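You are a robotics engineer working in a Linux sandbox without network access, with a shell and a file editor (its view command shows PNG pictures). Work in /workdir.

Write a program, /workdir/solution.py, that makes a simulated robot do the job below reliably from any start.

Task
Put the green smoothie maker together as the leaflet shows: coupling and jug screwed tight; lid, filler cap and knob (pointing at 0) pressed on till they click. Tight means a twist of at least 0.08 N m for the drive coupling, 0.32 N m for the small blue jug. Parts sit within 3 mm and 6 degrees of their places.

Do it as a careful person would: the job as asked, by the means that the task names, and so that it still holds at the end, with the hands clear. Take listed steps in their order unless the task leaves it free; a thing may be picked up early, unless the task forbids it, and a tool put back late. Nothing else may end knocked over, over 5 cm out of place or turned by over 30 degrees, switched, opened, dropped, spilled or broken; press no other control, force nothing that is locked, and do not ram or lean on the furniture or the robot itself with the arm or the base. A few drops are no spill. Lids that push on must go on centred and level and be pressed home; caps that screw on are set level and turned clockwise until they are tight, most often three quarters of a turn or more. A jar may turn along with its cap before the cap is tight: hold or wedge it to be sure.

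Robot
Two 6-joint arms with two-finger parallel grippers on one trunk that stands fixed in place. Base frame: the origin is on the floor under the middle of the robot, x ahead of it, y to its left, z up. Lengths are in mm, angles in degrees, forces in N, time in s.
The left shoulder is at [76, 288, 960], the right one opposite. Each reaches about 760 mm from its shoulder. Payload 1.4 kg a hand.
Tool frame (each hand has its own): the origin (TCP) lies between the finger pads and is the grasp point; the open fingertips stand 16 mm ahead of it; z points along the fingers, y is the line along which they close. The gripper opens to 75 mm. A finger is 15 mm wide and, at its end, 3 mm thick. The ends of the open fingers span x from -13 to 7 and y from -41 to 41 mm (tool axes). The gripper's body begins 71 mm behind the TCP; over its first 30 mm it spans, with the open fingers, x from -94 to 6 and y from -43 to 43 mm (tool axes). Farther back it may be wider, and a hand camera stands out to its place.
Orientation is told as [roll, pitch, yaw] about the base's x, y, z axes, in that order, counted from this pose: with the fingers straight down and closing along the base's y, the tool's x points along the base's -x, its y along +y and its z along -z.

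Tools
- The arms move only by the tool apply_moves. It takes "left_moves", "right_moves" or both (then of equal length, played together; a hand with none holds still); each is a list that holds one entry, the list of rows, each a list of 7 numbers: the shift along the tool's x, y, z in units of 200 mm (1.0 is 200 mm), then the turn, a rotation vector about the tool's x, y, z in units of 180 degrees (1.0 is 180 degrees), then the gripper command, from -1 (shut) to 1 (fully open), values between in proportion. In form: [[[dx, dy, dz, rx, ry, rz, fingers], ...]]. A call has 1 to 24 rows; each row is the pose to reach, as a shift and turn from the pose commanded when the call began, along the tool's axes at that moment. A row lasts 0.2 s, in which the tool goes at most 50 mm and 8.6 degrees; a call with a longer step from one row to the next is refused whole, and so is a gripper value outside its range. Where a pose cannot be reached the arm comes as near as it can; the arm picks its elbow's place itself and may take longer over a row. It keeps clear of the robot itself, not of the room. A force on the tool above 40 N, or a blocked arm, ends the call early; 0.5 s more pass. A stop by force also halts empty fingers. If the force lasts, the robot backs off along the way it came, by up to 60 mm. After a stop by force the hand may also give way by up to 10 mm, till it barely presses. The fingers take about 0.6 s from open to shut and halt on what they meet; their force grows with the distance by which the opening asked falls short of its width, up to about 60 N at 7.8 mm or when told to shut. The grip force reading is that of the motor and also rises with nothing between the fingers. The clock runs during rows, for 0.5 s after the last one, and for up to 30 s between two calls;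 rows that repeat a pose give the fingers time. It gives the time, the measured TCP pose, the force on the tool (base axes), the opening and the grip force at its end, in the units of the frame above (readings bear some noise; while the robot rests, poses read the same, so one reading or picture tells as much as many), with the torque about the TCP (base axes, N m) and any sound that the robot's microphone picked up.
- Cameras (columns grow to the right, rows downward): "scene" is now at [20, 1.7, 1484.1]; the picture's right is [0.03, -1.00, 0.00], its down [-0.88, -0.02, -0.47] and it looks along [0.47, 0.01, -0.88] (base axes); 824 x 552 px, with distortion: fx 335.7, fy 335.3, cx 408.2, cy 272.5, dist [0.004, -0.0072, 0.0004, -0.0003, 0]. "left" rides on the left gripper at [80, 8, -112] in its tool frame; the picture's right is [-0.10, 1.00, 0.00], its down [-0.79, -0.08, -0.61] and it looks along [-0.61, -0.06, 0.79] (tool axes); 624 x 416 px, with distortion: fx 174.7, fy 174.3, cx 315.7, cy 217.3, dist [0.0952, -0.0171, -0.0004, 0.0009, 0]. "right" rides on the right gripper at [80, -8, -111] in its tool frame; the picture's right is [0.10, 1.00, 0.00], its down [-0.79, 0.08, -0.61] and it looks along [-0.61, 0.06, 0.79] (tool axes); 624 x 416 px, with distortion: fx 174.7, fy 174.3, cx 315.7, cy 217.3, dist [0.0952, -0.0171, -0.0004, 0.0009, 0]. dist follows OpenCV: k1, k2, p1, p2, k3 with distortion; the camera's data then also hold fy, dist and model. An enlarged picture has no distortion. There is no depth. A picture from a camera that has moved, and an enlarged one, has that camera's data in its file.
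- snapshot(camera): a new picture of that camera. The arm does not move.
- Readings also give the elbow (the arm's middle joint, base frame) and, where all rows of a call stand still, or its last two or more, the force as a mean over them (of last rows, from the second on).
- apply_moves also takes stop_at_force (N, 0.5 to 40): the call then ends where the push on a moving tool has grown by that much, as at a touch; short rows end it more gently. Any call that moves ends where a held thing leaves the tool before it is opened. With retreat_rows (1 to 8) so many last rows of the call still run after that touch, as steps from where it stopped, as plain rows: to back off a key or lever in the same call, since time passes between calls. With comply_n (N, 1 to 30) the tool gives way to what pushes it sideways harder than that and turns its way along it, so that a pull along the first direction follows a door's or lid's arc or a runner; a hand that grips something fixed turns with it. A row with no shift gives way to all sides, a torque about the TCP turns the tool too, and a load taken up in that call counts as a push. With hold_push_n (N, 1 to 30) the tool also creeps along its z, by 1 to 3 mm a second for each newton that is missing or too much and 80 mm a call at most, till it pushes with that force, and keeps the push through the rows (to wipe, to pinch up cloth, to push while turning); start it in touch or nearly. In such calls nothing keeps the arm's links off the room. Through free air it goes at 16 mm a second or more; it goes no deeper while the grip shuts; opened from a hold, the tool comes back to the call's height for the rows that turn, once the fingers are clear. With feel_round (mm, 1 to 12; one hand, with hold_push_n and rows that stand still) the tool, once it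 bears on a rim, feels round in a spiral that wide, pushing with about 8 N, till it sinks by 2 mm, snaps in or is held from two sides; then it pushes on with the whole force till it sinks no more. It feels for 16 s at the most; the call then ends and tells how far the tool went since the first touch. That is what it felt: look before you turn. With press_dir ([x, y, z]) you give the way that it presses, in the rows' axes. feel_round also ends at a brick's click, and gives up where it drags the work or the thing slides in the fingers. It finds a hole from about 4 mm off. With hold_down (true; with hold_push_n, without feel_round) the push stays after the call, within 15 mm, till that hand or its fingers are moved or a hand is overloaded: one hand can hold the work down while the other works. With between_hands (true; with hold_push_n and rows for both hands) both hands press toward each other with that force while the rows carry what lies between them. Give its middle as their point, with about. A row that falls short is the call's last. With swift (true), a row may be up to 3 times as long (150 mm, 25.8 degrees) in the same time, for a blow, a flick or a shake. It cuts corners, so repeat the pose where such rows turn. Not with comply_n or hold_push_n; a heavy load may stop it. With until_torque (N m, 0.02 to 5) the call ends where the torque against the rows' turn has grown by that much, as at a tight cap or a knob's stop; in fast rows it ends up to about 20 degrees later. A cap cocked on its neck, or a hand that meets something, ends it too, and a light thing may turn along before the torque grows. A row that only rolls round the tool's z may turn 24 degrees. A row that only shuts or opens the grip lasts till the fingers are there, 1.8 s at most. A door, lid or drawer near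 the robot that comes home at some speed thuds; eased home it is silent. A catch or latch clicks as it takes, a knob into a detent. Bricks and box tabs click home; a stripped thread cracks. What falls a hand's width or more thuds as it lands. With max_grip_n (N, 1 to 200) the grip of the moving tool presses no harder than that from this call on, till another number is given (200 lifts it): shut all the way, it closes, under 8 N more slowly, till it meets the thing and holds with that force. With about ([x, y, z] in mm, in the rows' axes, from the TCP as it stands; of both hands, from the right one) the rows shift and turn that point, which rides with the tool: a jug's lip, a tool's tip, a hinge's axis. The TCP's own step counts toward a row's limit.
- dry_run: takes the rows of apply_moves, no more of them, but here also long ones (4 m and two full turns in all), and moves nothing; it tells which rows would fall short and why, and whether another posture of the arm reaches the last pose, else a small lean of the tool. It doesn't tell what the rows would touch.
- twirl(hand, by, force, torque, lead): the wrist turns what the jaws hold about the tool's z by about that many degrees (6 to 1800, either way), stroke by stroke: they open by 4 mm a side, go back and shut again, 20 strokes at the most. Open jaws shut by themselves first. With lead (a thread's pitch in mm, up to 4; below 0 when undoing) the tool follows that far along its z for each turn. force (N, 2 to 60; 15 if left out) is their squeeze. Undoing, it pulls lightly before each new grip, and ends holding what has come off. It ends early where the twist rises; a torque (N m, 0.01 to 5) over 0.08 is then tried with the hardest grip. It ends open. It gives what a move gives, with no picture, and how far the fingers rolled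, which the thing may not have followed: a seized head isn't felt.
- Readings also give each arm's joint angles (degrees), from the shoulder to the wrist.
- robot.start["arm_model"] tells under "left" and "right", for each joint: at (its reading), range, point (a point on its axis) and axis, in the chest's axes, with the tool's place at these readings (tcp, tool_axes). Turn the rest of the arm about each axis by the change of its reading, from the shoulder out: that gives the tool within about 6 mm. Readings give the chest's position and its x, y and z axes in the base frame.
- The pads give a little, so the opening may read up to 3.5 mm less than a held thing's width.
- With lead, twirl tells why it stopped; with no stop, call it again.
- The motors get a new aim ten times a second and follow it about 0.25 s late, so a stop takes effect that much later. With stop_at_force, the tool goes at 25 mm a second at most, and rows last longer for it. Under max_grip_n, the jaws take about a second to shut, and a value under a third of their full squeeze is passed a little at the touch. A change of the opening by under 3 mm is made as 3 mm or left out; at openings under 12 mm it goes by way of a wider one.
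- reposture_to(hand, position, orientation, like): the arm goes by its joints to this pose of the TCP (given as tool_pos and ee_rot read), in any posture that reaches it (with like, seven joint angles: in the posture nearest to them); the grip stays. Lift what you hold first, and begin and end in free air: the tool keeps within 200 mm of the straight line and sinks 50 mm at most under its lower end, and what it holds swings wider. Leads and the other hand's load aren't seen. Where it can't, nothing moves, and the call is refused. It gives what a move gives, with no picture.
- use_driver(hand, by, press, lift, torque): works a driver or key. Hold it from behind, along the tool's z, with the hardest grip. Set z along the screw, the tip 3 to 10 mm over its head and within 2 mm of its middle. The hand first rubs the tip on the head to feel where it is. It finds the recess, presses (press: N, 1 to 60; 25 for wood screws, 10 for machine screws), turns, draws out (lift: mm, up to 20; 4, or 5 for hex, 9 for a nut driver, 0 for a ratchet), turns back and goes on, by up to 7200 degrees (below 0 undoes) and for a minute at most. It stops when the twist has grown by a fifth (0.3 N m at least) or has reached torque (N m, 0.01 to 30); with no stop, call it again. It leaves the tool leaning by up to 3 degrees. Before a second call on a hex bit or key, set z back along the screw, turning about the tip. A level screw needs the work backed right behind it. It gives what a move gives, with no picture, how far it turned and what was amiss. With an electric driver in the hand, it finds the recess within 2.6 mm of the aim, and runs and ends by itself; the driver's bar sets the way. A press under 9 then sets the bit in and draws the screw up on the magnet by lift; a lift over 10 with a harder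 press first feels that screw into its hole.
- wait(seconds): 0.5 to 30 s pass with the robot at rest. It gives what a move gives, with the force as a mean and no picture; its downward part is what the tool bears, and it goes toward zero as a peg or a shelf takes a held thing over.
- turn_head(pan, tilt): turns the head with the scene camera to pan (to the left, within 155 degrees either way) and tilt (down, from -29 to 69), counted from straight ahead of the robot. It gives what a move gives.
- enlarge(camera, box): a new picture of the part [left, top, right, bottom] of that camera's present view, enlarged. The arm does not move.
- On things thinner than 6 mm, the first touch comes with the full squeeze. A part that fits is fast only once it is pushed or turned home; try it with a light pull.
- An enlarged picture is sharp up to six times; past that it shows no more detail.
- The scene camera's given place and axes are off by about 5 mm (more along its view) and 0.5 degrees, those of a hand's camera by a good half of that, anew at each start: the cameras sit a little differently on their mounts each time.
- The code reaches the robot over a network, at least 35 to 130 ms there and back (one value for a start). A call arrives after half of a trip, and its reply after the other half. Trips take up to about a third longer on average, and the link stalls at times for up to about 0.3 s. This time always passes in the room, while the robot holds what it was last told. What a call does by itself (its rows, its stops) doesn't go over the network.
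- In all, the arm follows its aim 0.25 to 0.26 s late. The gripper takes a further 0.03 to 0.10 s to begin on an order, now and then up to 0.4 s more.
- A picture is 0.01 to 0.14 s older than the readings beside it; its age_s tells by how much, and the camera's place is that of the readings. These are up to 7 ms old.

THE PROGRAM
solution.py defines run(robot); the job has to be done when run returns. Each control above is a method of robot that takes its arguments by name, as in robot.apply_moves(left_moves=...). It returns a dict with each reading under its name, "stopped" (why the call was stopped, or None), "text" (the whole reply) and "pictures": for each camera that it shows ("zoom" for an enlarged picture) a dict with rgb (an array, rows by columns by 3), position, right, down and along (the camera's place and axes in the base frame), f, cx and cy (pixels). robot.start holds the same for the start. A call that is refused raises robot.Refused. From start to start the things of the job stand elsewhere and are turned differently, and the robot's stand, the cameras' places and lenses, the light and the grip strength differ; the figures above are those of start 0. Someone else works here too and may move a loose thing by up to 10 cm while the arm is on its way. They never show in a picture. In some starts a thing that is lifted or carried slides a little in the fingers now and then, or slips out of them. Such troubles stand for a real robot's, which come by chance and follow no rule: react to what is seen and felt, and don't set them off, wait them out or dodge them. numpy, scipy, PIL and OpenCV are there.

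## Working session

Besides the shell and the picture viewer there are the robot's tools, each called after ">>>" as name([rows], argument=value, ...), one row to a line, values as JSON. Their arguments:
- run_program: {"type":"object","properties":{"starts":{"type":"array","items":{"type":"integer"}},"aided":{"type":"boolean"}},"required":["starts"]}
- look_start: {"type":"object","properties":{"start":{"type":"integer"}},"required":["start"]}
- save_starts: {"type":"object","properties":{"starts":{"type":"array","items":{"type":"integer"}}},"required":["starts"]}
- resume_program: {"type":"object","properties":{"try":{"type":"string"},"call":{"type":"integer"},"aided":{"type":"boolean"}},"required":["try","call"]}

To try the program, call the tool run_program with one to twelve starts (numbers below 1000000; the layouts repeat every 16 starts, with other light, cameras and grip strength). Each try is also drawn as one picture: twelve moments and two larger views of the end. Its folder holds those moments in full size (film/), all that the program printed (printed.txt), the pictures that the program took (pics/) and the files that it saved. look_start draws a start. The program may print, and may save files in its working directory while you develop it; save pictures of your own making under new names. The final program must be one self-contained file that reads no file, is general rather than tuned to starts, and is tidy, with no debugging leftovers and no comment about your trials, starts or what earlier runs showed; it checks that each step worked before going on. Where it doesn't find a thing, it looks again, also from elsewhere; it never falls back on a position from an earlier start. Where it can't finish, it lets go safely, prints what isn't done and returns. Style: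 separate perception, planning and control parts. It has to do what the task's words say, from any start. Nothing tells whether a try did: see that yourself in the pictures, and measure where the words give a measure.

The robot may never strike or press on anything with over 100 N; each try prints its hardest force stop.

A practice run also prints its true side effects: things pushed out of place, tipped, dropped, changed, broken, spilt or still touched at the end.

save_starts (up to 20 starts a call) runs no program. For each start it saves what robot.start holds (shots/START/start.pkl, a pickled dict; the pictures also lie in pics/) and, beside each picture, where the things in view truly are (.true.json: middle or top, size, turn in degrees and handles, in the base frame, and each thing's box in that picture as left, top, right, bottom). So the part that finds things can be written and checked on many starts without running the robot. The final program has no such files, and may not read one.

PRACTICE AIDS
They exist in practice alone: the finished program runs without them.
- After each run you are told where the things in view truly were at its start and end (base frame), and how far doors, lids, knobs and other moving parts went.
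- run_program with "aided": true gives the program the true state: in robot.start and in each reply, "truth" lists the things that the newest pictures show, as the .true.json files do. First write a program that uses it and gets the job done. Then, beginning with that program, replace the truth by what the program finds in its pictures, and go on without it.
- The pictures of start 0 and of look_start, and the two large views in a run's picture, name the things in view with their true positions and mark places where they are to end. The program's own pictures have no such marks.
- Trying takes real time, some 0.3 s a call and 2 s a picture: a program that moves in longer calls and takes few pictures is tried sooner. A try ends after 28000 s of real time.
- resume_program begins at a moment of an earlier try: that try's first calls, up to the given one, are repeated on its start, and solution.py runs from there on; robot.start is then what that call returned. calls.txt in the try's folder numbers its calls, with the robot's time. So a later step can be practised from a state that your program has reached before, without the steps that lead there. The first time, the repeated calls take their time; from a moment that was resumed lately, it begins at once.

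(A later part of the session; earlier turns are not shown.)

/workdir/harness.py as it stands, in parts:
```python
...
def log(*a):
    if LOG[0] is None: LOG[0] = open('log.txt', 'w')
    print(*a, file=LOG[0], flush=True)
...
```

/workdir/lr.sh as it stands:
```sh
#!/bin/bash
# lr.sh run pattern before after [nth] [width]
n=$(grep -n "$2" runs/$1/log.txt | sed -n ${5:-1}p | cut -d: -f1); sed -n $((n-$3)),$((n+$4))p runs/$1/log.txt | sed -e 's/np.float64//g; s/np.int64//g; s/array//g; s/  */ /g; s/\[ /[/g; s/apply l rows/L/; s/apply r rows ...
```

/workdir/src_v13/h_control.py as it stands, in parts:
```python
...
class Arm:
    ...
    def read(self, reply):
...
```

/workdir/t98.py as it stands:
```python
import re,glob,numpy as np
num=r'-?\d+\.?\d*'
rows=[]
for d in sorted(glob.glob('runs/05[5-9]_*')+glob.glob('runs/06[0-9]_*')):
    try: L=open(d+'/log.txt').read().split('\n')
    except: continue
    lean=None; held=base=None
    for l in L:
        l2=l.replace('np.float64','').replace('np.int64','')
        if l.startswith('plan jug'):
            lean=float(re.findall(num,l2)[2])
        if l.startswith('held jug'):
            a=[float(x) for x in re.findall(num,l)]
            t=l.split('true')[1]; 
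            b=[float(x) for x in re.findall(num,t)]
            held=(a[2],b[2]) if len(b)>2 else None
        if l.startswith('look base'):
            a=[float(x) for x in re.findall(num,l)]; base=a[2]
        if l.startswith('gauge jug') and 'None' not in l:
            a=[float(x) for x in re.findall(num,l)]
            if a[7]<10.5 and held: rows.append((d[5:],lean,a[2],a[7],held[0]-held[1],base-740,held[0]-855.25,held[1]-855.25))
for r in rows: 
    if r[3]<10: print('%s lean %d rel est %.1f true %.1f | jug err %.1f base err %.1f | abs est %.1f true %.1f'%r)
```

>>> run_program(starts=[316,317,333,318,320,336,321,324,325,326,328,329], aided=true)

```text
start 316: the program ran to its end; ended at 745 s after 658 calls; force stops 0; side effects: none; picture: runs/063_start316/film.png
truly, at the start (base frame, mm): green motor base middle [524.0, 15.0, 792.0], turned -92.0 degrees; jug foot middle [542.0, 353.0, 760.0], turned -120.0 degrees; sealing ring middle [525.0, 216.0, 754.0], turned -83.0 degrees; speed knob middle [421.0, 276.0, 753.0], turned 172.0 degrees; drive coupling middle [431.0, 204.0, 750.0], turned -83.0 degrees; small blue jug middle [561.0, -284.0, 819.0], turned 98.0 degrees; small black lid middle [453.0, -163.0, 759.0], turned -82.0 degrees; yellow filler cap middle [451.0, -328.0, 758.0], turned -82.0 degrees; baking tray middle [478.0, 270.0, 746.0], turned -83.0 degrees; baking tray middle [509.0, -234.0, 746.0], turned -82.0 degrees
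truly, at the end (base frame, mm): green motor base middle [421.0, 1.0, 792.0], turned -97.0 degrees; jug foot middle [457.0, -4.0, 848.0], turned -98.0 degrees; sealing ring middle [456.0, -5.0, 854.0], turned -117.0 degrees; speed knob middle [363.0, 8.0, 783.0], turned -95.0 degrees; drive coupling middle [457.0, -3.0, 838.0], turned -100.0 degrees; small blue jug middle [460.0, 17.0, 931.0], turned -98.0 degrees; small black lid middle [457.0, -4.0, 1011.0], turned -58.0 degrees; yellow filler cap middle [457.0, -4.0, 1032.0], turned -42.0 degrees; baking tray middle [478.0, 270.0, 746.0], turned -83.0 degrees; baking tray middle [509.0, -234.0, 746.0], turned -82.0 degrees
The smoothie maker is put together.

start 317: the program ran to its end; ended at 1031 s after 982 calls; force stops 0; side effects: none; picture: runs/063_start317/film.png
truly, at the start (base frame, mm): green motor base middle [584.0, 47.0, 792.0], turned -86.0 degrees; jug foot middle [568.0, 349.0, 760.0], turned -73.0 degrees; sealing ring middle [562.0, 229.0, 754.0], turned -93.0 degrees; speed knob middle [432.0, 347.0, 753.0], turned 133.0 degrees; drive coupling middle [467.0, 234.0, 750.0], turned -93.0 degrees; small blue jug middle [609.0, -277.0, 819.0], turned 86.0 degrees; small black lid middle [528.0, -137.0, 759.0], turned -94.0 degrees; yellow filler cap middle [493.0, -298.0, 758.0], turned -94.0 degrees; baking tray middle [568.0, -217.0, 746.0], turned -94.0 degrees; baking tray middle [525.0, 291.0, 746.0], turned -93.0 degrees
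truly, at the end (base frame, mm): green motor base middle [475.0, -2.0, 792.0], turned -88.0 degrees; jug foot middle [511.0, -2.0, 848.0], turned -89.0 degrees; sealing ring middle [512.0, -2.0, 854.0], turned -120.0 degrees; speed knob middle [417.0, -4.0, 783.0], turned -88.0 degrees; drive coupling middle [511.0, -1.0, 838.0], turned -114.0 degrees; small blue jug middle [511.0, 20.0, 931.0], turned -90.0 degrees; small black lid middle [511.0, -2.0, 1011.0], turned -78.0 degrees; yellow filler cap middle [511.0, -2.0, 1032.0], turned -59.0 degrees; baking tray middle [525.0, 291.0, 746.0], turned -93.0 degrees
knob: the knob is not where it was
The smoothie maker is put together.

start 333: the program ran to its end; ended at 856 s after 726 calls; force stops 0; side effects: none; picture: runs/063_start333/film.png
truly, at the start (base frame, mm): green motor base middle [584.0, 47.0, 792.0], turned -86.0 degrees; jug foot middle [568.0, 349.0, 760.0], turned -73.0 degrees; sealing ring middle [562.0, 229.0, 754.0], turned -93.0 degrees; speed knob middle [432.0, 347.0, 753.0], turned 133.0 degrees; drive coupling middle [467.0, 234.0, 750.0], turned -93.0 degrees; small blue jug middle [609.0, -277.0, 819.0], turned 86.0 degrees; small black lid middle [528.0, -137.0, 759.0], turned -94.0 degrees; yellow filler cap middle [493.0, -298.0, 758.0], turned -94.0 degrees; baking tray middle [525.0, 291.0, 746.0], turned -93.0 degrees; baking tray middle [568.0, -217.0, 746.0], turned -94.0 degrees
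truly, at the end (base frame, mm): green motor base middle [472.0, 0.0, 792.0], turned -89.0 degrees; jug foot middle [508.0, 1.0, 848.0], turned -89.0 degrees; sealing ring middle [508.0, 2.0, 854.0], turned -114.0 degrees; speed knob middle [414.0, -1.0, 783.0], turned -89.0 degrees; drive coupling middle [508.0, 1.0, 838.0], turned -104.0 degrees; small blue jug middle [508.0, 22.0, 931.0], turned -90.0 degrees; small black lid middle [508.0, 1.0, 1011.0], turned -78.0 degrees; yellow filler cap middle [508.0, 1.0, 1032.0], turned -59.0 degrees; baking tray middle [525.0, 291.0, 746.0], turned -93.0 degrees
The smoothie maker is put together.

start 318: the program ran to its end; ended at 827 s after 676 calls; force stops 0; side effects: none; picture: runs/063_start318/film.png
truly, at the start (base frame, mm): green motor base middle [514.0, 22.0, 792.0], turned -86.0 degrees; jug foot middle [422.0, 321.0, 760.0], turned 85.0 degrees; sealing ring middle [513.0, 228.0, 754.0], turned -86.0 degrees; speed knob middle [637.0, 252.0, 749.0], turned 167.0 degrees; drive coupling middle [418.0, 222.0, 750.0], turned -86.0 degrees; small blue jug middle [553.0, -298.0, 819.0], turned 105.0 degrees; small black lid middle [431.0, -191.0, 759.0], turned -75.0 degrees; yellow filler cap middle [449.0, -355.0, 758.0], turned -75.0 degrees; baking tray middle [469.0, 286.0, 746.0], turned -86.0 degrees; baking tray middle [495.0, -255.0, 746.0], turned -75.0 degrees
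truly, at the end (base frame, mm): green motor base middle [434.0, -4.0, 792.0], turned -89.0 degrees; jug foot middle [470.0, -3.0, 848.0], turned 91.0 degrees; sealing ring middle [470.0, -2.0, 854.0], turned -118.0 degrees; speed knob middle [375.0, -5.0, 783.0], turned -88.0 degrees; drive coupling middle [469.0, -3.0, 838.0], turned -87.0 degrees; small blue jug middle [470.0, 19.0, 931.0], turned -89.0 degrees; small black lid middle [470.0, -3.0, 1011.0], turned -55.0 degrees; yellow filler cap middle [470.0, -3.0, 1032.0], turned -30.0 degrees; baking tray middle [469.0, 284.0, 746.0], turned -86.0 degrees; baking tray middle [495.0, -255.0, 746.0], turned -75.0 degrees
The smoothie maker is put together.

start 320: the program ran to its end; ended at 826 s after 731 calls; force stops 0; side effects: none; picture: runs/063_start320/film.png
truly, at the start (base frame, mm): green motor base middle [425.0, -21.0, 792.0], turned -56.0 degrees; jug foot middle [306.0, 281.0, 760.0], turned 83.0 degrees; sealing ring middle [352.0, 182.0, 754.0], turned -45.0 degrees; speed knob middle [183.0, 162.0, 753.0], turned -115.0 degrees; drive coupling middle [285.0, 115.0, 750.0], turned -45.0 degrees; small blue jug middle [730.0, -208.0, 819.0], turned 144.0 degrees; small black lid middle [569.0, -201.0, 759.0], turned -36.0 degrees; yellow filler cap middle [685.0, -318.0, 758.0], turned -36.0 degrees; baking tray middle [282.0, 197.0, 746.0], turned -45.0 degrees; leaflet middle [632.0, 345.0, 873.0], turned -34.0 degrees
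truly, at the end (base frame, mm): green motor base middle [422.0, -17.0, 792.0], turned -61.0 degrees; jug foot middle [454.0, 1.0, 848.0], turned 119.0 degrees; sealing ring middle [454.0, 1.0, 854.0], turned -120.0 degrees; speed knob middle [371.0, -45.0, 783.0], turned -60.0 degrees; drive coupling middle [453.0, 0.0, 838.0], turned -21.0 degrees; small blue jug middle [443.0, 19.0, 931.0], turned -60.0 degrees; small black lid middle [454.0, 1.0, 1011.0], turned -11.0 degrees; yellow filler cap middle [454.0, 1.0, 1032.0], turned 4.0 degrees; baking tray middle [282.0, 196.0, 746.0], turned -45.0 degrees; leaflet middle [632.0, 345.0, 873.0], turned -34.0 degrees
The smoothie maker is put together.

start 336: the program ran to its end; ended at 808 s after 713 calls; force stops 0; side effects: none; picture: runs/063_start336/film.png
truly, at the start (base frame, mm): green motor base middle [425.0, -21.0, 792.0], turned -56.0 degrees; jug foot middle [306.0, 281.0, 760.0], turned 83.0 degrees; sealing ring middle [352.0, 182.0, 754.0], turned -45.0 degrees; speed knob middle [183.0, 162.0, 753.0], turned -115.0 degrees; drive coupling middle [285.0, 115.0, 750.0], turned -45.0 degrees; small blue jug middle [730.0, -208.0, 819.0], turned 144.0 degrees; small black lid middle [569.0, -201.0, 759.0], turned -36.0 degrees; yellow filler cap middle [685.0, -318.0, 758.0], turned -36.0 degrees; baking tray middle [282.0, 197.0, 746.0], turned -45.0 degrees; leaflet middle [632.0, 345.0, 873.0], turned -34.0 degrees
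truly, at the end (base frame, mm): green motor base middle [424.0, -20.0, 792.0], turned -58.0 degrees; jug foot middle [453.0, -1.0, 848.0], turned 122.0 degrees; sealing ring middle [453.0, -1.0, 854.0], turned -118.0 degrees; speed knob middle [374.0, -51.0, 783.0], turned -57.0 degrees; drive coupling middle [454.0, -1.0, 838.0], turned -47.0 degrees; small blue jug middle [441.0, 18.0, 931.0], turned -57.0 degrees; small black lid middle [453.0, 0.0, 1011.0], turned -11.0 degrees; yellow filler cap middle [453.0, 0.0, 1032.0], turned -2.0 degrees; baking tray middle [282.0, 197.0, 746.0], turned -45.0 degrees; leaflet middle [632.0, 345.0, 873.0], turned -34.0 degrees
The smoothie maker is put together.

start 321: the program ran to its end; ended at 795 s after 687 calls; force stops 0; side effects: none; picture: runs/063_start321/film.png
truly, at the start (base frame, mm): green motor base middle [609.0, -7.0, 792.0], turned -86.0 degrees; jug foot middle [592.0, 282.0, 760.0], turned 75.0 degrees; sealing ring middle [575.0, 179.0, 754.0], turned -87.0 degrees; speed knob middle [454.0, 260.0, 753.0], turned -32.0 degrees; drive coupling middle [480.0, 173.0, 750.0], turned -87.0 degrees; small blue jug middle [614.0, -336.0, 819.0], turned 96.0 degrees; small black lid middle [510.0, -213.0, 759.0], turned -84.0 degrees; yellow filler cap middle [503.0, -378.0, 758.0], turned -84.0 degrees; baking tray middle [563.0, -285.0, 746.0], turned -84.0 degrees; baking tray middle [531.0, 236.0, 746.0], turned -87.0 degrees
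truly, at the end (base frame, mm): green motor base middle [460.0, -1.0, 792.0], turned -92.0 degrees; jug foot middle [495.0, -3.0, 848.0], turned 88.0 degrees; sealing ring middle [495.0, -2.0, 854.0], turned -110.0 degrees; speed knob middle [401.0, 1.0, 783.0], turned -91.0 degrees; drive coupling middle [495.0, -2.0, 838.0], turned -96.0 degrees; small blue jug middle [496.0, 19.0, 931.0], turned -92.0 degrees; small black lid middle [495.0, -3.0, 1011.0], turned -59.0 degrees; yellow filler cap middle [495.0, -3.0, 1032.0], turned -39.0 degrees; baking tray middle [531.0, 236.0, 746.0], turned -87.0 degrees; baking tray middle [563.0, -285.0, 746.0], turned -84.0 degrees
The smoothie maker is put together.

start 324: the program ran to its end; ended at 884 s after 838 calls; force stops 0; side effects: none; picture: runs/063_start324/film.png
truly, at the start (base frame, mm): green motor base middle [499.0, -116.0, 792.0], turned -96.0 degrees; jug foot middle [518.0, 157.0, 760.0], turned 171.0 degrees; sealing ring middle [546.0, 71.0, 754.0], turned -88.0 degrees; speed knob middle [444.0, 247.0, 753.0], turned -107.0 degrees; drive coupling middle [451.0, 67.0, 750.0], turned -88.0 degrees; small blue jug middle [601.0, -466.0, 819.0], turned 95.0 degrees; small black lid middle [499.0, -340.0, 759.0], turned -85.0 degrees; yellow filler cap middle [489.0, -505.0, 758.0], turned -85.0 degrees; baking tray middle [551.0, -414.0, 746.0], turned -85.0 degrees; baking tray middle [504.0, 129.0, 746.0], turned -88.0 degrees
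truly, at the end (base frame, mm): green motor base middle [478.0, -95.0, 792.0], turned -96.0 degrees; jug foot middle [513.0, -99.0, 848.0], turned 84.0 degrees; sealing ring middle [514.0, -99.0, 854.0], turned -121.0 degrees; speed knob middle [419.0, -88.0, 783.0], turned -96.0 degrees; drive coupling middle [513.0, -99.0, 838.0], turned -101.0 degrees; small blue jug middle [515.0, -78.0, 931.0], turned -96.0 degrees; small black lid middle [513.0, -99.0, 1011.0], turned -55.0 degrees; yellow filler cap middle [513.0, -99.0, 1032.0], turned -35.0 degrees; baking tray middle [551.0, -414.0, 746.0], turned -85.0 degrees
ring: the ring does not sit right
The smoothie maker is put together.

start 325: the program ran to its end; ended at 864 s after 794 calls; force stops 0; side effects: none; picture: runs/063_start325/film.png
truly, at the start (base frame, mm): green motor base middle [481.0, -99.0, 792.0], turned -88.0 degrees; jug foot middle [617.0, 226.0, 760.0], turned 60.0 degrees; sealing ring middle [578.0, 80.0, 754.0], turned -90.0 degrees; speed knob middle [512.0, 155.0, 753.0], turned 109.0 degrees; drive coupling middle [483.0, 80.0, 750.0], turned -90.0 degrees; small blue jug middle [564.0, -461.0, 819.0], turned 92.0 degrees; small black lid middle [470.0, -330.0, 759.0], turned -88.0 degrees; yellow filler cap middle [450.0, -494.0, 758.0], turned -88.0 degrees; baking tray middle [517.0, -406.0, 746.0], turned -88.0 degrees
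truly, at the end (base frame, mm): green motor base middle [480.0, -98.0, 792.0], turned -90.0 degrees; jug foot middle [516.0, -97.0, 848.0], turned 90.0 degrees; sealing ring middle [516.0, -96.0, 854.0], turned -112.0 degrees; speed knob middle [421.0, -98.0, 783.0], turned -89.0 degrees; drive coupling middle [515.0, -98.0, 838.0], turned -107.0 degrees; small blue jug middle [516.0, -76.0, 931.0], turned -90.0 degrees; small black lid middle [516.0, -97.0, 1011.0], turned -55.0 degrees; yellow filler cap middle [516.0, -97.0, 1032.0], turned -38.0 degrees; baking tray middle [517.0, -406.0, 746.0], turned -88.0 degrees
The smoothie maker is put together.

start 326: the program ran to its end; ended at 818 s after 667 calls; force stops 0; side effects: none; picture: runs/063_start326/film.png
truly, at the start (base frame, mm): green motor base middle [512.0, -16.0, 792.0], turned -74.0 degrees; jug foot middle [569.0, 348.0, 760.0], turned 132.0 degrees; sealing ring middle [528.0, 180.0, 754.0], turned -90.0 degrees; speed knob middle [423.0, 336.0, 753.0], turned 1.0 degrees; drive coupling middle [433.0, 180.0, 750.0], turned -90.0 degrees; small blue jug middle [498.0, -355.0, 819.0], turned 90.0 degrees; small black lid middle [408.0, -221.0, 759.0], turned -90.0 degrees; yellow filler cap middle [383.0, -384.0, 758.0], turned -90.0 degrees; baking tray middle [453.0, -299.0, 746.0], turned -90.0 degrees; baking tray middle [488.0, 240.0, 746.0], turned -90.0 degrees
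truly, at the end (base frame, mm): green motor base middle [427.0, -4.0, 792.0], turned -81.0 degrees; jug foot middle [462.0, 3.0, 848.0], turned 98.0 degrees; sealing ring middle [462.0, 4.0, 854.0], turned -112.0 degrees; speed knob middle [370.0, -13.0, 783.0], turned -82.0 degrees; drive coupling middle [462.0, 2.0, 838.0], turned -102.0 degrees; small blue jug middle [459.0, 24.0, 931.0], turned -82.0 degrees; small black lid middle [462.0, 3.0, 1011.0], turned -66.0 degrees; yellow filler cap middle [462.0, 3.0, 1032.0], turned -40.0 degrees; baking tray middle [453.0, -299.0, 746.0], turned -90.0 degrees; baking tray middle [488.0, 240.0, 746.0], turned -90.0 degrees
The smoothie maker is put together.

start 328: the program ran to its end; ended at 835 s after 702 calls; force stops 0; side effects: none; picture: runs/063_start328/film.png
truly, at the start (base frame, mm): green motor base middle [542.0, 43.0, 792.0], turned -83.0 degrees; jug foot middle [578.0, 350.0, 760.0], turned -70.0 degrees; sealing ring middle [578.0, 230.0, 754.0], turned -90.0 degrees; speed knob middle [489.0, 318.0, 753.0], turned 73.0 degrees; drive coupling middle [483.0, 230.0, 750.0], turned -90.0 degrees; small blue jug middle [612.0, -314.0, 819.0], turned 82.0 degrees; small black lid middle [542.0, -168.0, 759.0], turned -98.0 degrees; yellow filler cap middle [494.0, -326.0, 758.0], turned -98.0 degrees; baking tray middle [575.0, -252.0, 746.0], turned -98.0 degrees; baking tray middle [538.0, 290.0, 746.0], turned -90.0 degrees
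truly, at the end (base frame, mm): green motor base middle [484.0, -6.0, 792.0], turned -87.0 degrees; jug foot middle [520.0, -5.0, 848.0], turned -88.0 degrees; sealing ring middle [520.0, -5.0, 854.0], turned -135.0 degrees; speed knob middle [426.0, -9.0, 783.0], turned -85.0 degrees; small blue jug middle [519.0, 16.0, 931.0], turned -88.0 degrees; small black lid middle [520.0, -5.0, 1011.0], turned -82.0 degrees; yellow filler cap middle [520.0, -5.0, 1032.0], turned -63.0 degrees; baking tray middle [538.0, 290.0, 746.0], turned -90.0 degrees
The smoothie maker is put together.

start 329: the program ran to its end; ended at 857 s after 737 calls; force stops 0; side effects: none; picture: runs/063_start329/film.png
truly, at the start (base frame, mm): green motor base middle [582.0, -69.0, 792.0], turned 95.0 degrees; jug foot middle [598.0, 254.0, 760.0], turned -40.0 degrees; sealing ring middle [552.0, 120.0, 754.0], turned -96.0 degrees; speed knob middle [455.0, 320.0, 753.0], turned -125.0 degrees; drive coupling middle [457.0, 130.0, 750.0], turned -96.0 degrees; small blue jug middle [617.0, -389.0, 819.0], turned 104.0 degrees; small black lid middle [497.0, -280.0, 759.0], turned -76.0 degrees; yellow filler cap middle [512.0, -444.0, 758.0], turned -76.0 degrees; baking tray middle [559.0, -345.0, 746.0], turned -76.0 degrees; baking tray middle [518.0, 184.0, 746.0], turned -96.0 degrees
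truly, at the end (base frame, mm): green motor base middle [457.0, -70.0, 792.0], turned 117.0 degrees; jug foot middle [425.0, -86.0, 848.0], turned -63.0 degrees; sealing ring middle [425.0, -86.0, 854.0], turned -139.0 degrees; speed knob middle [509.0, -44.0, 783.0], turned 117.0 degrees; drive coupling middle [425.0, -87.0, 838.0], turned -116.0 degrees; small blue jug middle [435.0, -105.0, 931.0], turned 115.0 degrees; small black lid middle [425.0, -86.0, 1011.0], turned -45.0 degrees; yellow filler cap middle [425.0, -86.0, 1032.0], turned -27.0 degrees; baking tray middle [559.0, -345.0, 746.0], turned -76.0 degrees
The smoothie maker is put together.
```

```bash
cd /workdir; cp -r src src_v14; python3 t98.py | grep 063_ | cut -c1-120; for r in runs/063_*; do echo $r $(for p in knob coupling foot ring jug lid cap; do echo -n "$p:$(grep -c "^gauge $p" $r/log.txt) "; done) leant:$(grep -c "leant" $r/log.txt) stops:$(grep -c "stopped in" $r/log.txt) pop:$(grep -c "pop" $r/log.txt) $(grep -h "^plan knob\|^plan ring" $r/log.txt | sed -e 's/np.float64//g; s/np.int64//g' | awk '{printf "%s %.2f %s%s%s ", $2,$3,$4,$5,$6}'); done
```

```text
063_start316 lean 30 rel est 5.4 true 3.0 | jug err 3.2 base err 0.1 | abs est 6.0 true 2.8
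063_start317 lean 40 rel est 5.0 true 2.0 | jug err 3.9 base err 0.0 | abs est 5.6 true 1.8
063_start318 lean 30 rel est 6.5 true 4.0 | jug err 3.2 base err 0.2 | abs est 7.0 true 3.8
063_start320 lean 25 rel est 11.7 true 8.0 | jug err 1.8 base err 0.6 | abs est 33.5 true 31.8
063_start320 lean 25 rel est 5.5 true 4.0 | jug err 2.4 base err 0.4 | abs est 6.1 true 3.8
063_start321 lean 30 rel est 5.2 true 3.0 | jug err 3.3 base err 0.4 | abs est 6.0 true 2.8
063_start324 lean 30 rel est 4.4 true 3.0 | jug err 2.3 base err 0.0 | abs est 5.0 true 2.8
063_start325 lean 30 rel est 6.7 true 5.0 | jug err 2.3 base err -0.2 | abs est 7.0 true 4.8
063_start326 lean 30 rel est 5.0 true 3.0 | jug err 2.7 base err 0.0 | abs est 5.5 true 2.8
063_start328 lean 40 rel est 5.7 true 3.0 | jug err 3.5 base err 0.3 | abs est 6.2 true 2.8
063_start329 lean 35 rel est 6.0 true 5.0 | jug err 2.0 base err 0.2 | abs est 6.8 true 4.8
063_start333 lean 40 rel est 4.6 true 3.0 | jug err 2.3 base err 0.0 | abs est 5.0 true 2.8
063_start336 lean 25 rel est 6.5 true 3.0 | jug err 4.1 base err 0.5 | abs est 6.9 true 2.8
runs/063_start316 knob:4 coupling:2 foot:2 ring:3 jug:2 lid:2 cap:2 leant:0 stops:0 pop:0 knob 1.51 ((-85),(25),0) ring 1.38 ((-5),(15),1)
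runs/063_start317 knob:6 coupling:3 foot:2 ring:3 jug:2 lid:2 cap:2 leant:0 stops:0 pop:0 knob -inf ((-180),(-45),0) knob -inf ((-180),(-45),0) knob 1.52 ((-70),(25),0) ring 1.27 ((-10),(30),-1) ring 1.28 ((-10),(30),-1)
runs/063_start318 knob:3 coupling:2 foot:2 ring:3 jug:2 lid:2 cap:2 leant:0 stops:0 pop:0 knob 0.61 ((-65),(40),0) knob 0.48 ((-60),(35),0) ring 1.37 ((-10),(20),1)
runs/063_start320 knob:5 coupling:2 foot:2 ring:3 jug:2 lid:2 cap:2 leant:0 stops:0 pop:0 knob -inf ((-180),(-45),0) knob 1.53 ((-105),(25),0) ring 1.37 ((30),(15),1)
runs/063_start321 knob:4 coupling:2 foot:2 ring:3 jug:2 lid:2 cap:2 leant:0 stops:0 pop:0 knob 1.57 ((45),(25),0) knob 1.57 ((45),(25),0) ring 1.36 ((-10),(25),1) ring 1.36 ((-10),(25),1)
runs/063_start324 knob:9 coupling:2 foot:3 ring:4 jug:2 lid:2 cap:2 leant:0 stops:0 pop:0 knob 0.88 ((-60),(30),0) ring 0.50 ((-10),(40),1)
runs/063_start325 knob:3 coupling:2 foot:2 ring:3 jug:2 lid:2 cap:2 leant:0 stops:0 pop:0 knob -inf ((-180),(-45),0) knob 1.54 ((-70),(25),0) ring 0.16 ((-15),(45),1) ring 0.16 ((-15),(45),1)
runs/063_start326 knob:3 coupling:2 foot:2 ring:3 jug:2 lid:2 cap:2 leant:0 stops:0 pop:0 knob 1.53 ((75),(25),0) ring 1.37 ((-15),(20),1)
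runs/063_start328 knob:4 coupling:2 foot:2 ring:3 jug:2 lid:2 cap:2 leant:0 stops:0 pop:0 knob 0.93 ((45),(-10),0) knob 0.95 ((45),(-10),0) ring 1.30 ((-5),(25),1)
runs/063_start329 knob:3 coupling:2 foot:2 ring:3 jug:2 lid:2 cap:2 leant:0 stops:1 pop:0 knob -inf ((90),(40),0) knob 0.20 ((-25),(40),0) ring 1.27 ((-20),(30),-1) ring 1.27 ((-20),(30),-1)
runs/063_start333 knob:7 coupling:2 foot:2 ring:3 jug:2 lid:2 cap:2 leant:0 stops:1 pop:0 knob -inf ((-180),(-45),0) knob 1.57 ((-55),(20),0) ring 1.27 ((-10),(30),1)
runs/063_start336 knob:3 coupling:2 foot:2 ring:3 jug:2 lid:2 cap:2 leant:0 stops:0 pop:0 knob -inf ((-180),(-45),0) knob 1.53 ((-100),(25),0) ring 1.37 ((30),(15),-1)
```

```bash
cd /workdir && ./lr.sh 063_start317 "TROUBLE knob" 14 4 1 170 | grep -v "^line"; echo ....; ./lr.sh 063_start324 "TROUBLE ring" 60 60 1 150 | grep -v "^line\|^ #\|^find"
```

```text
find knob [521. 201.] [544.3 221.1 743.9] yaw -2.6 tilt 0.1 q 0.00 true knob [432. 347. 744.] yaw -47.0 tilt 0
find knob [416. 138.] [409.9 154.6 744. ] yaw 0.5 tilt 0.0 q 0.00 true knob [432. 347. 744.] yaw -47.0 tilt 0
find knob [179. 333.] [205.7 315.4 744.1] yaw 0.0 tilt 0.0 q 0.00 true knob [432. 347. 744.] yaw -47.0 tilt 0
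find knob [539. -78.] [525.7 -103.3 743.8] yaw 1.3 tilt 0.1 q 0.00 true knob [432. 347. 744.] yaw -47.0 tilt 0
find knob [458. -72.] [466.5 -87.2 743.9] yaw -0.7 tilt 0.0 q 0.00 true knob [432. 347. 744.] yaw -47.0 tilt 0
plan stop knob [488. 318. 744.] 2.768416285634378 ((-25), (25), 0) 75
plan stop knob [464. 294. 744.] 2.9853751969555566 ((-25), (15), 0) 75
plan stop knob [488. 294. 744.] 2.985367408589901 ((-25), (15), 0) 75
plan stop knob [512. 282. 744.] 2.7692173473317707 ((20), (10), 0) -120
plan stop knob [452. 90. 744.] 2.9407015525064097 ((-25), (5), 0) 85
 #109 t120.4 L 13 p[425.2 348.2 805.4] F[-1.6 0.2 0.3] w44.0/0 
look knob [429.9 352. 743.7] yaw -47.9 tilt 0.0 q 0.09 moved [-2. 0.2 -0.3] true knob [498. 303. 744.] yaw -51.0 tilt 0
 #111 t122.0 L 3 p[425. 348.1 805.3] F[-0.1 1.1 0.4] w44.0/0 
look knob [430.6 351.8 743.5] yaw -47.9 tilt 0.0 q 0.07 moved [-1.2 -0. -0.5] true knob [498. 303. 744.] yaw -51.0 tilt 0
TROUBLE knob the knob is not where it was
 #113 t125.7 L 13 p[232.9 417.5 998.9] F[1.2 -0.1 -0.4] w44.0/0 
 #114 t126.5 repos {'hand': 'left', 'position': [232.9, 417.5, 998.9], 'orientation': [-2.7, 2.3, 0.3], 'like': [-29.3, -2.4, 0.0, 103.2, 82.6, 88.8, -29.0]} l rows 0 p[2
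 #115 t127.3 repos {'hand': 'right', 'position': [229.1, -423.9, 998.2], 'orientation': [1.3, 1.3, 2.0], 'like': [-30.1, -4.0, 0.0, 104.6, 81.2, 89.6, -32.1]} r rows 0 p[
 #116 t128.3 turn_ {'pan': 0, 'tilt': 57} 
....
reach ring [-0.3 0.1 -0.6]
look ring [549.7 74.5 752.8] yaw 0.0 tilt 3.2 q 0.79 moved [3.5 3.5 1. ] true ring [550. 74. 751.] yaw -84.0 tilt 4
held ring [550.8 73.8 774.9] yaw -0.0 tilt 3.2 q 0.80 moved [-0.1 0.1 0. ] true ring [550. 74. 773.] yaw -84.0 tilt 4
look base [513.4 -95.1 731.6] yaw 175.4 tilt 1.0 q 0.92 moved [-3.9 7.3 -8.9] true base [513.4 -98.1 740. ] yaw 175.0 tilt 0
held ring [518.1 -102.2 890.7] yaw -34.9 tilt 9.4 q 0.80 moved [-0. -0. -0.] true ring [512. -99. 884.] yaw -119.0 tilt 10
look base [518.5 -100.7 740.2] yaw 175.3 tilt 0.2 q 0.94 moved [5.1 -5.6 3.2] true base [513.4 -98.1 740. ] yaw 175.0 tilt 0
look base [518.3 -100.6 740.2] yaw 175.3 tilt 0.2 q 0.94 moved [4.9 -5.5 3.2] true base [513.4 -98.1 740. ] yaw 175.0 tilt 0
gauge ring est [-4.4 2.2 13.3] yaw -0.0 tilt 0.7 | true [-2. 2. 17.6] yaw -120.0 tilt 5
held ring [517.3 -100.3 869.7] yaw -35.2 tilt 4.9 q 0.75 moved [-1.1 0.4 3.2] true ring [514. -99. 865.] yaw -119.0 tilt 5
look base [518.2 -99.9 740.1] yaw 175.6 tilt 0.3 q 0.90 moved [-0.1 0.7 -0.1] true base [513.4 -98.1 740. ] yaw 175.0 tilt 0
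gauge ring est [-1.3 -0.2 12.1] yaw -0.3 tilt 7.0 | true [2. 0. 13.6] yaw -119.0 tilt 5
held ring [519.3 -101.9 866.3] yaw -35.1 tilt 3.7 q 0.78 moved [0.2 -0.4 0.1] true ring [515. -100. 863.] yaw -119.0 tilt 4
look base [518.1 -100.1 740.2] yaw 175.6 tilt 0.3 q 0.89 moved [-0.1 -0.2 0.1] true base [513.4 -98.1 740. ] yaw 175.0 tilt 0
gauge ring est [0.7 -1.6 8.8] yaw -0.2 tilt 8.0 | true [3. -1. 11.6] yaw -119.0 tilt 4
look base [518.5 -100.9 740.5] yaw 175.5 tilt 0.3 q 0.89 moved [0.4 -0.8 0.4] true base [513.4 -98.1 740. ] yaw 175.0 tilt 0
gauge ring est [0.8 -4.5 11.2] yaw -0.6 tilt 8.5 | true [2. -4. 13.6] yaw -120.0 tilt 4
look base [527.1 -111.9 758.5] yaw 175.0 tilt 1.7 q 0.69 moved [8.6 -11. 18. ] true base [513.4 -98.1 740. ] yaw 175.0 tilt 0
look ring [522.1 -109. 863.8] yaw -35.7 tilt 20.2 q 0.78 moved [3.5 -7.1 11. ] true ring [519. -106. 849.] yaw -121.0 tilt 20
examine ring [6.8 4.1 11. ] yaw 58.8 tilt 20.0 ring [519. -106. 849.] yaw -121.0 tilt 20 base [513.4 -98.1 740. ] yaw 175.0 tilt 0
look base [517.3 -100.8 740.9] yaw 175.4 tilt 0.2 q 0.87 moved [-1.3 0.1 0.4] true base [513.4 -98.1 740. ] yaw 175.0 tilt 0
look ring [523.4 -109.4 863.9] yaw -35.8 tilt 20.1 q 0.80 moved [5.9 -7.4 10.8] true ring [519. -106. 849.] yaw -121.0 tilt 20
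examine ring [6.8 6.5 10.8] yaw 58.9 tilt 20.0 ring [519. -106. 849.] yaw -121.0 tilt 20 base [513.4 -98.1 740. ] yaw 175.0 tilt 0
TROUBLE ring the ring does not sit right
look base [514.9 -97. 739.7] yaw 175.5 tilt 0.3 q 0.90 moved [2.7 7.4 -0.3] true base [513.4 -98.1 740. ] yaw 175.0 tilt 0
tuck ((40), (20), 1) [-0.6 0.8 0. ] [5.9 -7.4 0. ] [0.6 -3.3 1. ] ring [519. -106. 849.] yaw -121.0 tilt 21
tuck end [-14.5 18. 2.1] ring [514. -98. 851.] yaw -119.0 tilt 10
look base [515.2 -97.7 740.7] yaw 175.1 tilt 0.2 q 0.88 moved [0.3 -0.7 0.9] true base [513.4 -98.1 740. ] yaw 175.0 tilt 0
look ring [514.4 -96.8 853.1] yaw -94.9 tilt 1.0 q 0.71 moved [-1. 2.2 0.2] true ring [513. -97. 852.] yaw -119.0 tilt 0
examine ring [-2.1 -1.2 0.2] yaw -0.0 tilt 0.8 ring [513. -97. 852.] yaw -119.0 tilt 0 base [513.4 -98.1 740. ] yaw 175.0 tilt 0
DONE ring
plan jug 1.5089114267115005 ((-55), (30), -1) 0.7193720681981972
look jug [600.6 -449.2 743.7] yaw -84.6 tilt 0.9 q 0.80 moved [-0.2 5.2 -0.3] true jug [599.1 -444.6 744. ] yaw -85.0 tilt 0
look jug [600.3 -448.3 743.5] yaw -84.6 tilt 0.9 q 0.79 moved [-0.3 0.8 -0.2] true jug [599.1 -444.6 744. ] yaw -85.0 tilt 0
reach jug [-1.5 0.8 -1.5]
look jug [600.1 -447. 744.5] yaw -84.2 tilt 0.5 q 0.79 moved [-0.2 1.3 1.1] true jug [597.8 -444.6 743. ] yaw -84.0 tilt 1
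held jug [601.2 -447.1 770.2] yaw -84.3 tilt 0.7 q 0.82 moved [0.3 0.1 0.2] true jug [597.8 -444.6 767. ] yaw -84.0 tilt 1
look base [518.1 -95.7 740.2] yaw 175.5 tilt 0.5 q 0.85 moved [2.9 2. 0.2] true base [513.4 -98.1 740. ] yaw 175.0 tilt 0
held jug [512.8 -99.2 884.1] yaw -4.8 tilt 0.7 q 0.80 moved [0. -0.5 0.1] true jug [509.6 -100.1 881. ] yaw -5.0 tilt 1
look base [518.7 -95.8 740.5] yaw 175.3 tilt 0.5 q 0.89 moved [0.6 -0.1 0.5] true base [513.4 -98.1 740. ] yaw 175.0 tilt 0
gauge jug est [-3.1 0. 14.5] yaw 0.2 tilt 0.5 | true [-2.4 -2.1 13. ] ] yaw -5.0 tilt 0
```

```bash
cd /workdir && cat > t100.py <<'EOF'
import re,glob,numpy as np
num=r'-?\d+\.?\d*'
zs=[]
for d in sorted(glob.glob('runs/05[6-9]_*')+glob.glob('runs/06[0-9]_*')):
    try: L=[l for l in open(d+'/log.txt').read().split('\n') if not l.startswith(('  #','line','find'))]
    except: continue
    step='knob'; order=['knob','coupling','foot','ring','jug','lid','cap','end']
    for i,l in enumerate(L):
        if l.startswith('DONE'): step=order[order.index(l.split()[1])+1]
        if l.startswith('look base') and not L[i+1].startswith('cal'):
            a=[float(x) for x in re.findall(num,l)]
            zs.append((a[2]-740,a[5]))
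            if abs(a[2]-740)>3.5 and a[5]>=0.62: print(d[5:],step,l[10:].split('true')[0].replace('  ',' '),'| next:',L[i+1][:14].replace('  ',' '), '|', next((m[10:32] for m in L[i+1:] if m.startswith('look base')),''))
zs=np.array(zs); print(len(zs), np.percentile(zs[zs[:,1]>.62,0],[0.5,2,16,50,84,98,99.5]))
EOF
python3 t100.py | cut -c1-190
```

```text
056_start233 jug [402.3 -90.1 734.8] yaw 23.1 tilt 1.4 q 0.62 moved [ 0.9 -0.3 -2.2]  | next: look jug [402. | 
056_start235 jug [535. -69.5 750.2] yaw -171.4 tilt 0.5 q 0.72 moved [ 9.3 7.7 10.3]  | next: look jug [528. | [526.2 -78.8 740.4] ya
056_start244 ring [525.4 -94.7 735.8] yaw 177.4 tilt 0.4 q 0.93 moved [-0.5 3.2 -4.2]  | next: held ring [526 | [529.1 -98.1 740.8] ya
057_start249 jug [ 453.5 -212.1 732.2] yaw -139.8 tilt 1.0 q 0.68 moved [ 17.4 -28.6 -9.9]  | next: look jug [ 455 | [ 450.8 -213.3  739.1]
057_start258 jug [469.5 -96.3 734.8] yaw -135.4 tilt 1.0 q 0.76 moved [ 7.9 -34.9 -5.2]  | next: look jug [464. | [464.5 -94.8 737.5] ya
058_start261 coupling [ 526.7 -111.4 744.3] yaw -178.7 tilt 0.2 q 0.95 moved [10.1 -9.7 3.9]  | next: look coupling  | [ 530.3 -116.5  760.8]
058_start261 coupling [ 530.3 -116.5 760.8] yaw -178.5 tilt 3.1 q 0.91 moved [ 3.6 -5.1 17.8]  | next: look base [ 51 | [ 516.3 -102.4  740.7]
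058_start261 coupling [ 519.6 -104.1 743.9] yaw 179.3 tilt 0.6 q 0.94 moved [ 4.9 -4.5 3.4]  | next: look base [509 | [509.9 -94.  729.2] ya
058_start261 coupling [509.9 -94. 729.2] yaw 179.2 tilt 1.8 q 0.87 moved [ -9.7 10.1 -13.8]  | next: look base [ 51 | [ 517.9 -102.5  741.5]
058_start261 foot [516.1 -98.4 735.7] yaw 176.8 tilt 0.5 q 0.96 moved [-1.  1.2 -3.9]  | next: look foot [ 51 | [ 523.  -108.2  753.1]
058_start261 foot [ 523. -108.2 753.1] yaw 176.2 tilt 1.3 q 0.70 moved [ 6.9 -9.8 16.1]  | next: look foot [ 51 | [ 515.8 -100.8  741.5]
058_start269 jug [522.3 10.2 733.4] yaw -177.3 tilt 1.2 q 0.73 moved [-1.9 4.7 -7.5]  | next: held jug [522. | [526.1  13.7 727.1] ya
058_start269 jug [525.3 13. 728.6] yaw -177.6 tilt 0.3 q 0.67 moved [ 1.1  3.8 -11.4]  | next: held jug [521. | [523.9   8.6 736.5] ya
058_start271 knob [447.8 -17.5 744. ] yaw -148.3 tilt 0.5 q 0.92 moved [ 0.9 -1.6 1.1]  | next: look knob [374 | [450.4 -16.2 742.9] ya
058_start272 jug [464.3 -20.4 749.2] yaw -148.4 tilt 1.6 q 0.76 moved [ 7.8 -9.8 8.7]  | next: look jug [457. | [456.7  -9.4 741.1] ya
059_start267 jug [534.5 -67.7 744. ] yaw -170.7 tilt 0.4 q 0.66 moved [3.6 3.4 4. ]  | next: held jug [534. | [530.1 -71.4 741.2] ya
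059_start269 jug [527.4 13.9 730.3] yaw 179.8 tilt 0.3 q 0.88 moved [ 5.9 11.2 -9.6]  | next: held jug [519. | [526.8   9.7 736.6] ya
062_start301 jug [514.6 19.6 728.8] yaw -178.3 tilt 0.3 q 0.82 moved [ 6.7 11. -11.4]  | next: held jug [504. | [512.8  14.2 737. ] ya
063_start324 ring [513.4 -95.1 731.6] yaw 175.4 tilt 1.0 q 0.92 moved [-3.9 7.3 -8.9]  | next: held ring [ 51 | [ 518.5 -100.7  740.2]
063_start324 ring [ 527.1 -111.9 758.5] yaw 175.0 tilt 1.7 q 0.69 moved [ 8.6 -11.  18. ]  | next: look ring [ 52 | [ 517.3 -100.8  740.9]
063_start325 coupling [ 520.2 -107.3 745.7] yaw -178.3 tilt 0.9 q 0.85 moved [ 6.7 -5.6 5.7]  | next: look base [511 | [511.7 -98.1 731.3] ya
063_start325 coupling [511.7 -98.1 731.3] yaw -178.4 tilt 1.4 q 0.79 moved [ -8.5  9.2 -11.7]  | next: look base [ 51 | [ 518.5 -106.3  741.4]
063_start325 coupling [513.6 -99.9 735.6] yaw -178.3 tilt 0.7 q 0.89 moved [-3.8 4.6 -6.9]  | next: look base [ 51 | [ 516.5 -103.2  740.5]
063_start329 knob [424.7 -87.2 735.5] yaw 31.8 tilt 1.2 q 0.95 moved [-12.7  2.3 -4.5]  | next: held knob [510 | [441.3 -94.4 756.3] ya
063_start329 knob [441.3 -94.4 756.3] yaw 31.1 tilt 1.0 q 0.90 moved [16.6 -7.2 19.3]  | next: look base [428 | [428.4 -89.5 739.3] ya
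063_start336 jug [462.8 -10.4 744.3] yaw -145.7 tilt 0.5 q 0.75 moved [ 1.7 -3.5 3.9]  | next: look jug [461. | [459.8  -3.6 739.1] ya
3619 [-3.2345 -1.7    -0.6     0.      0.6     1.7     2.7345]
```

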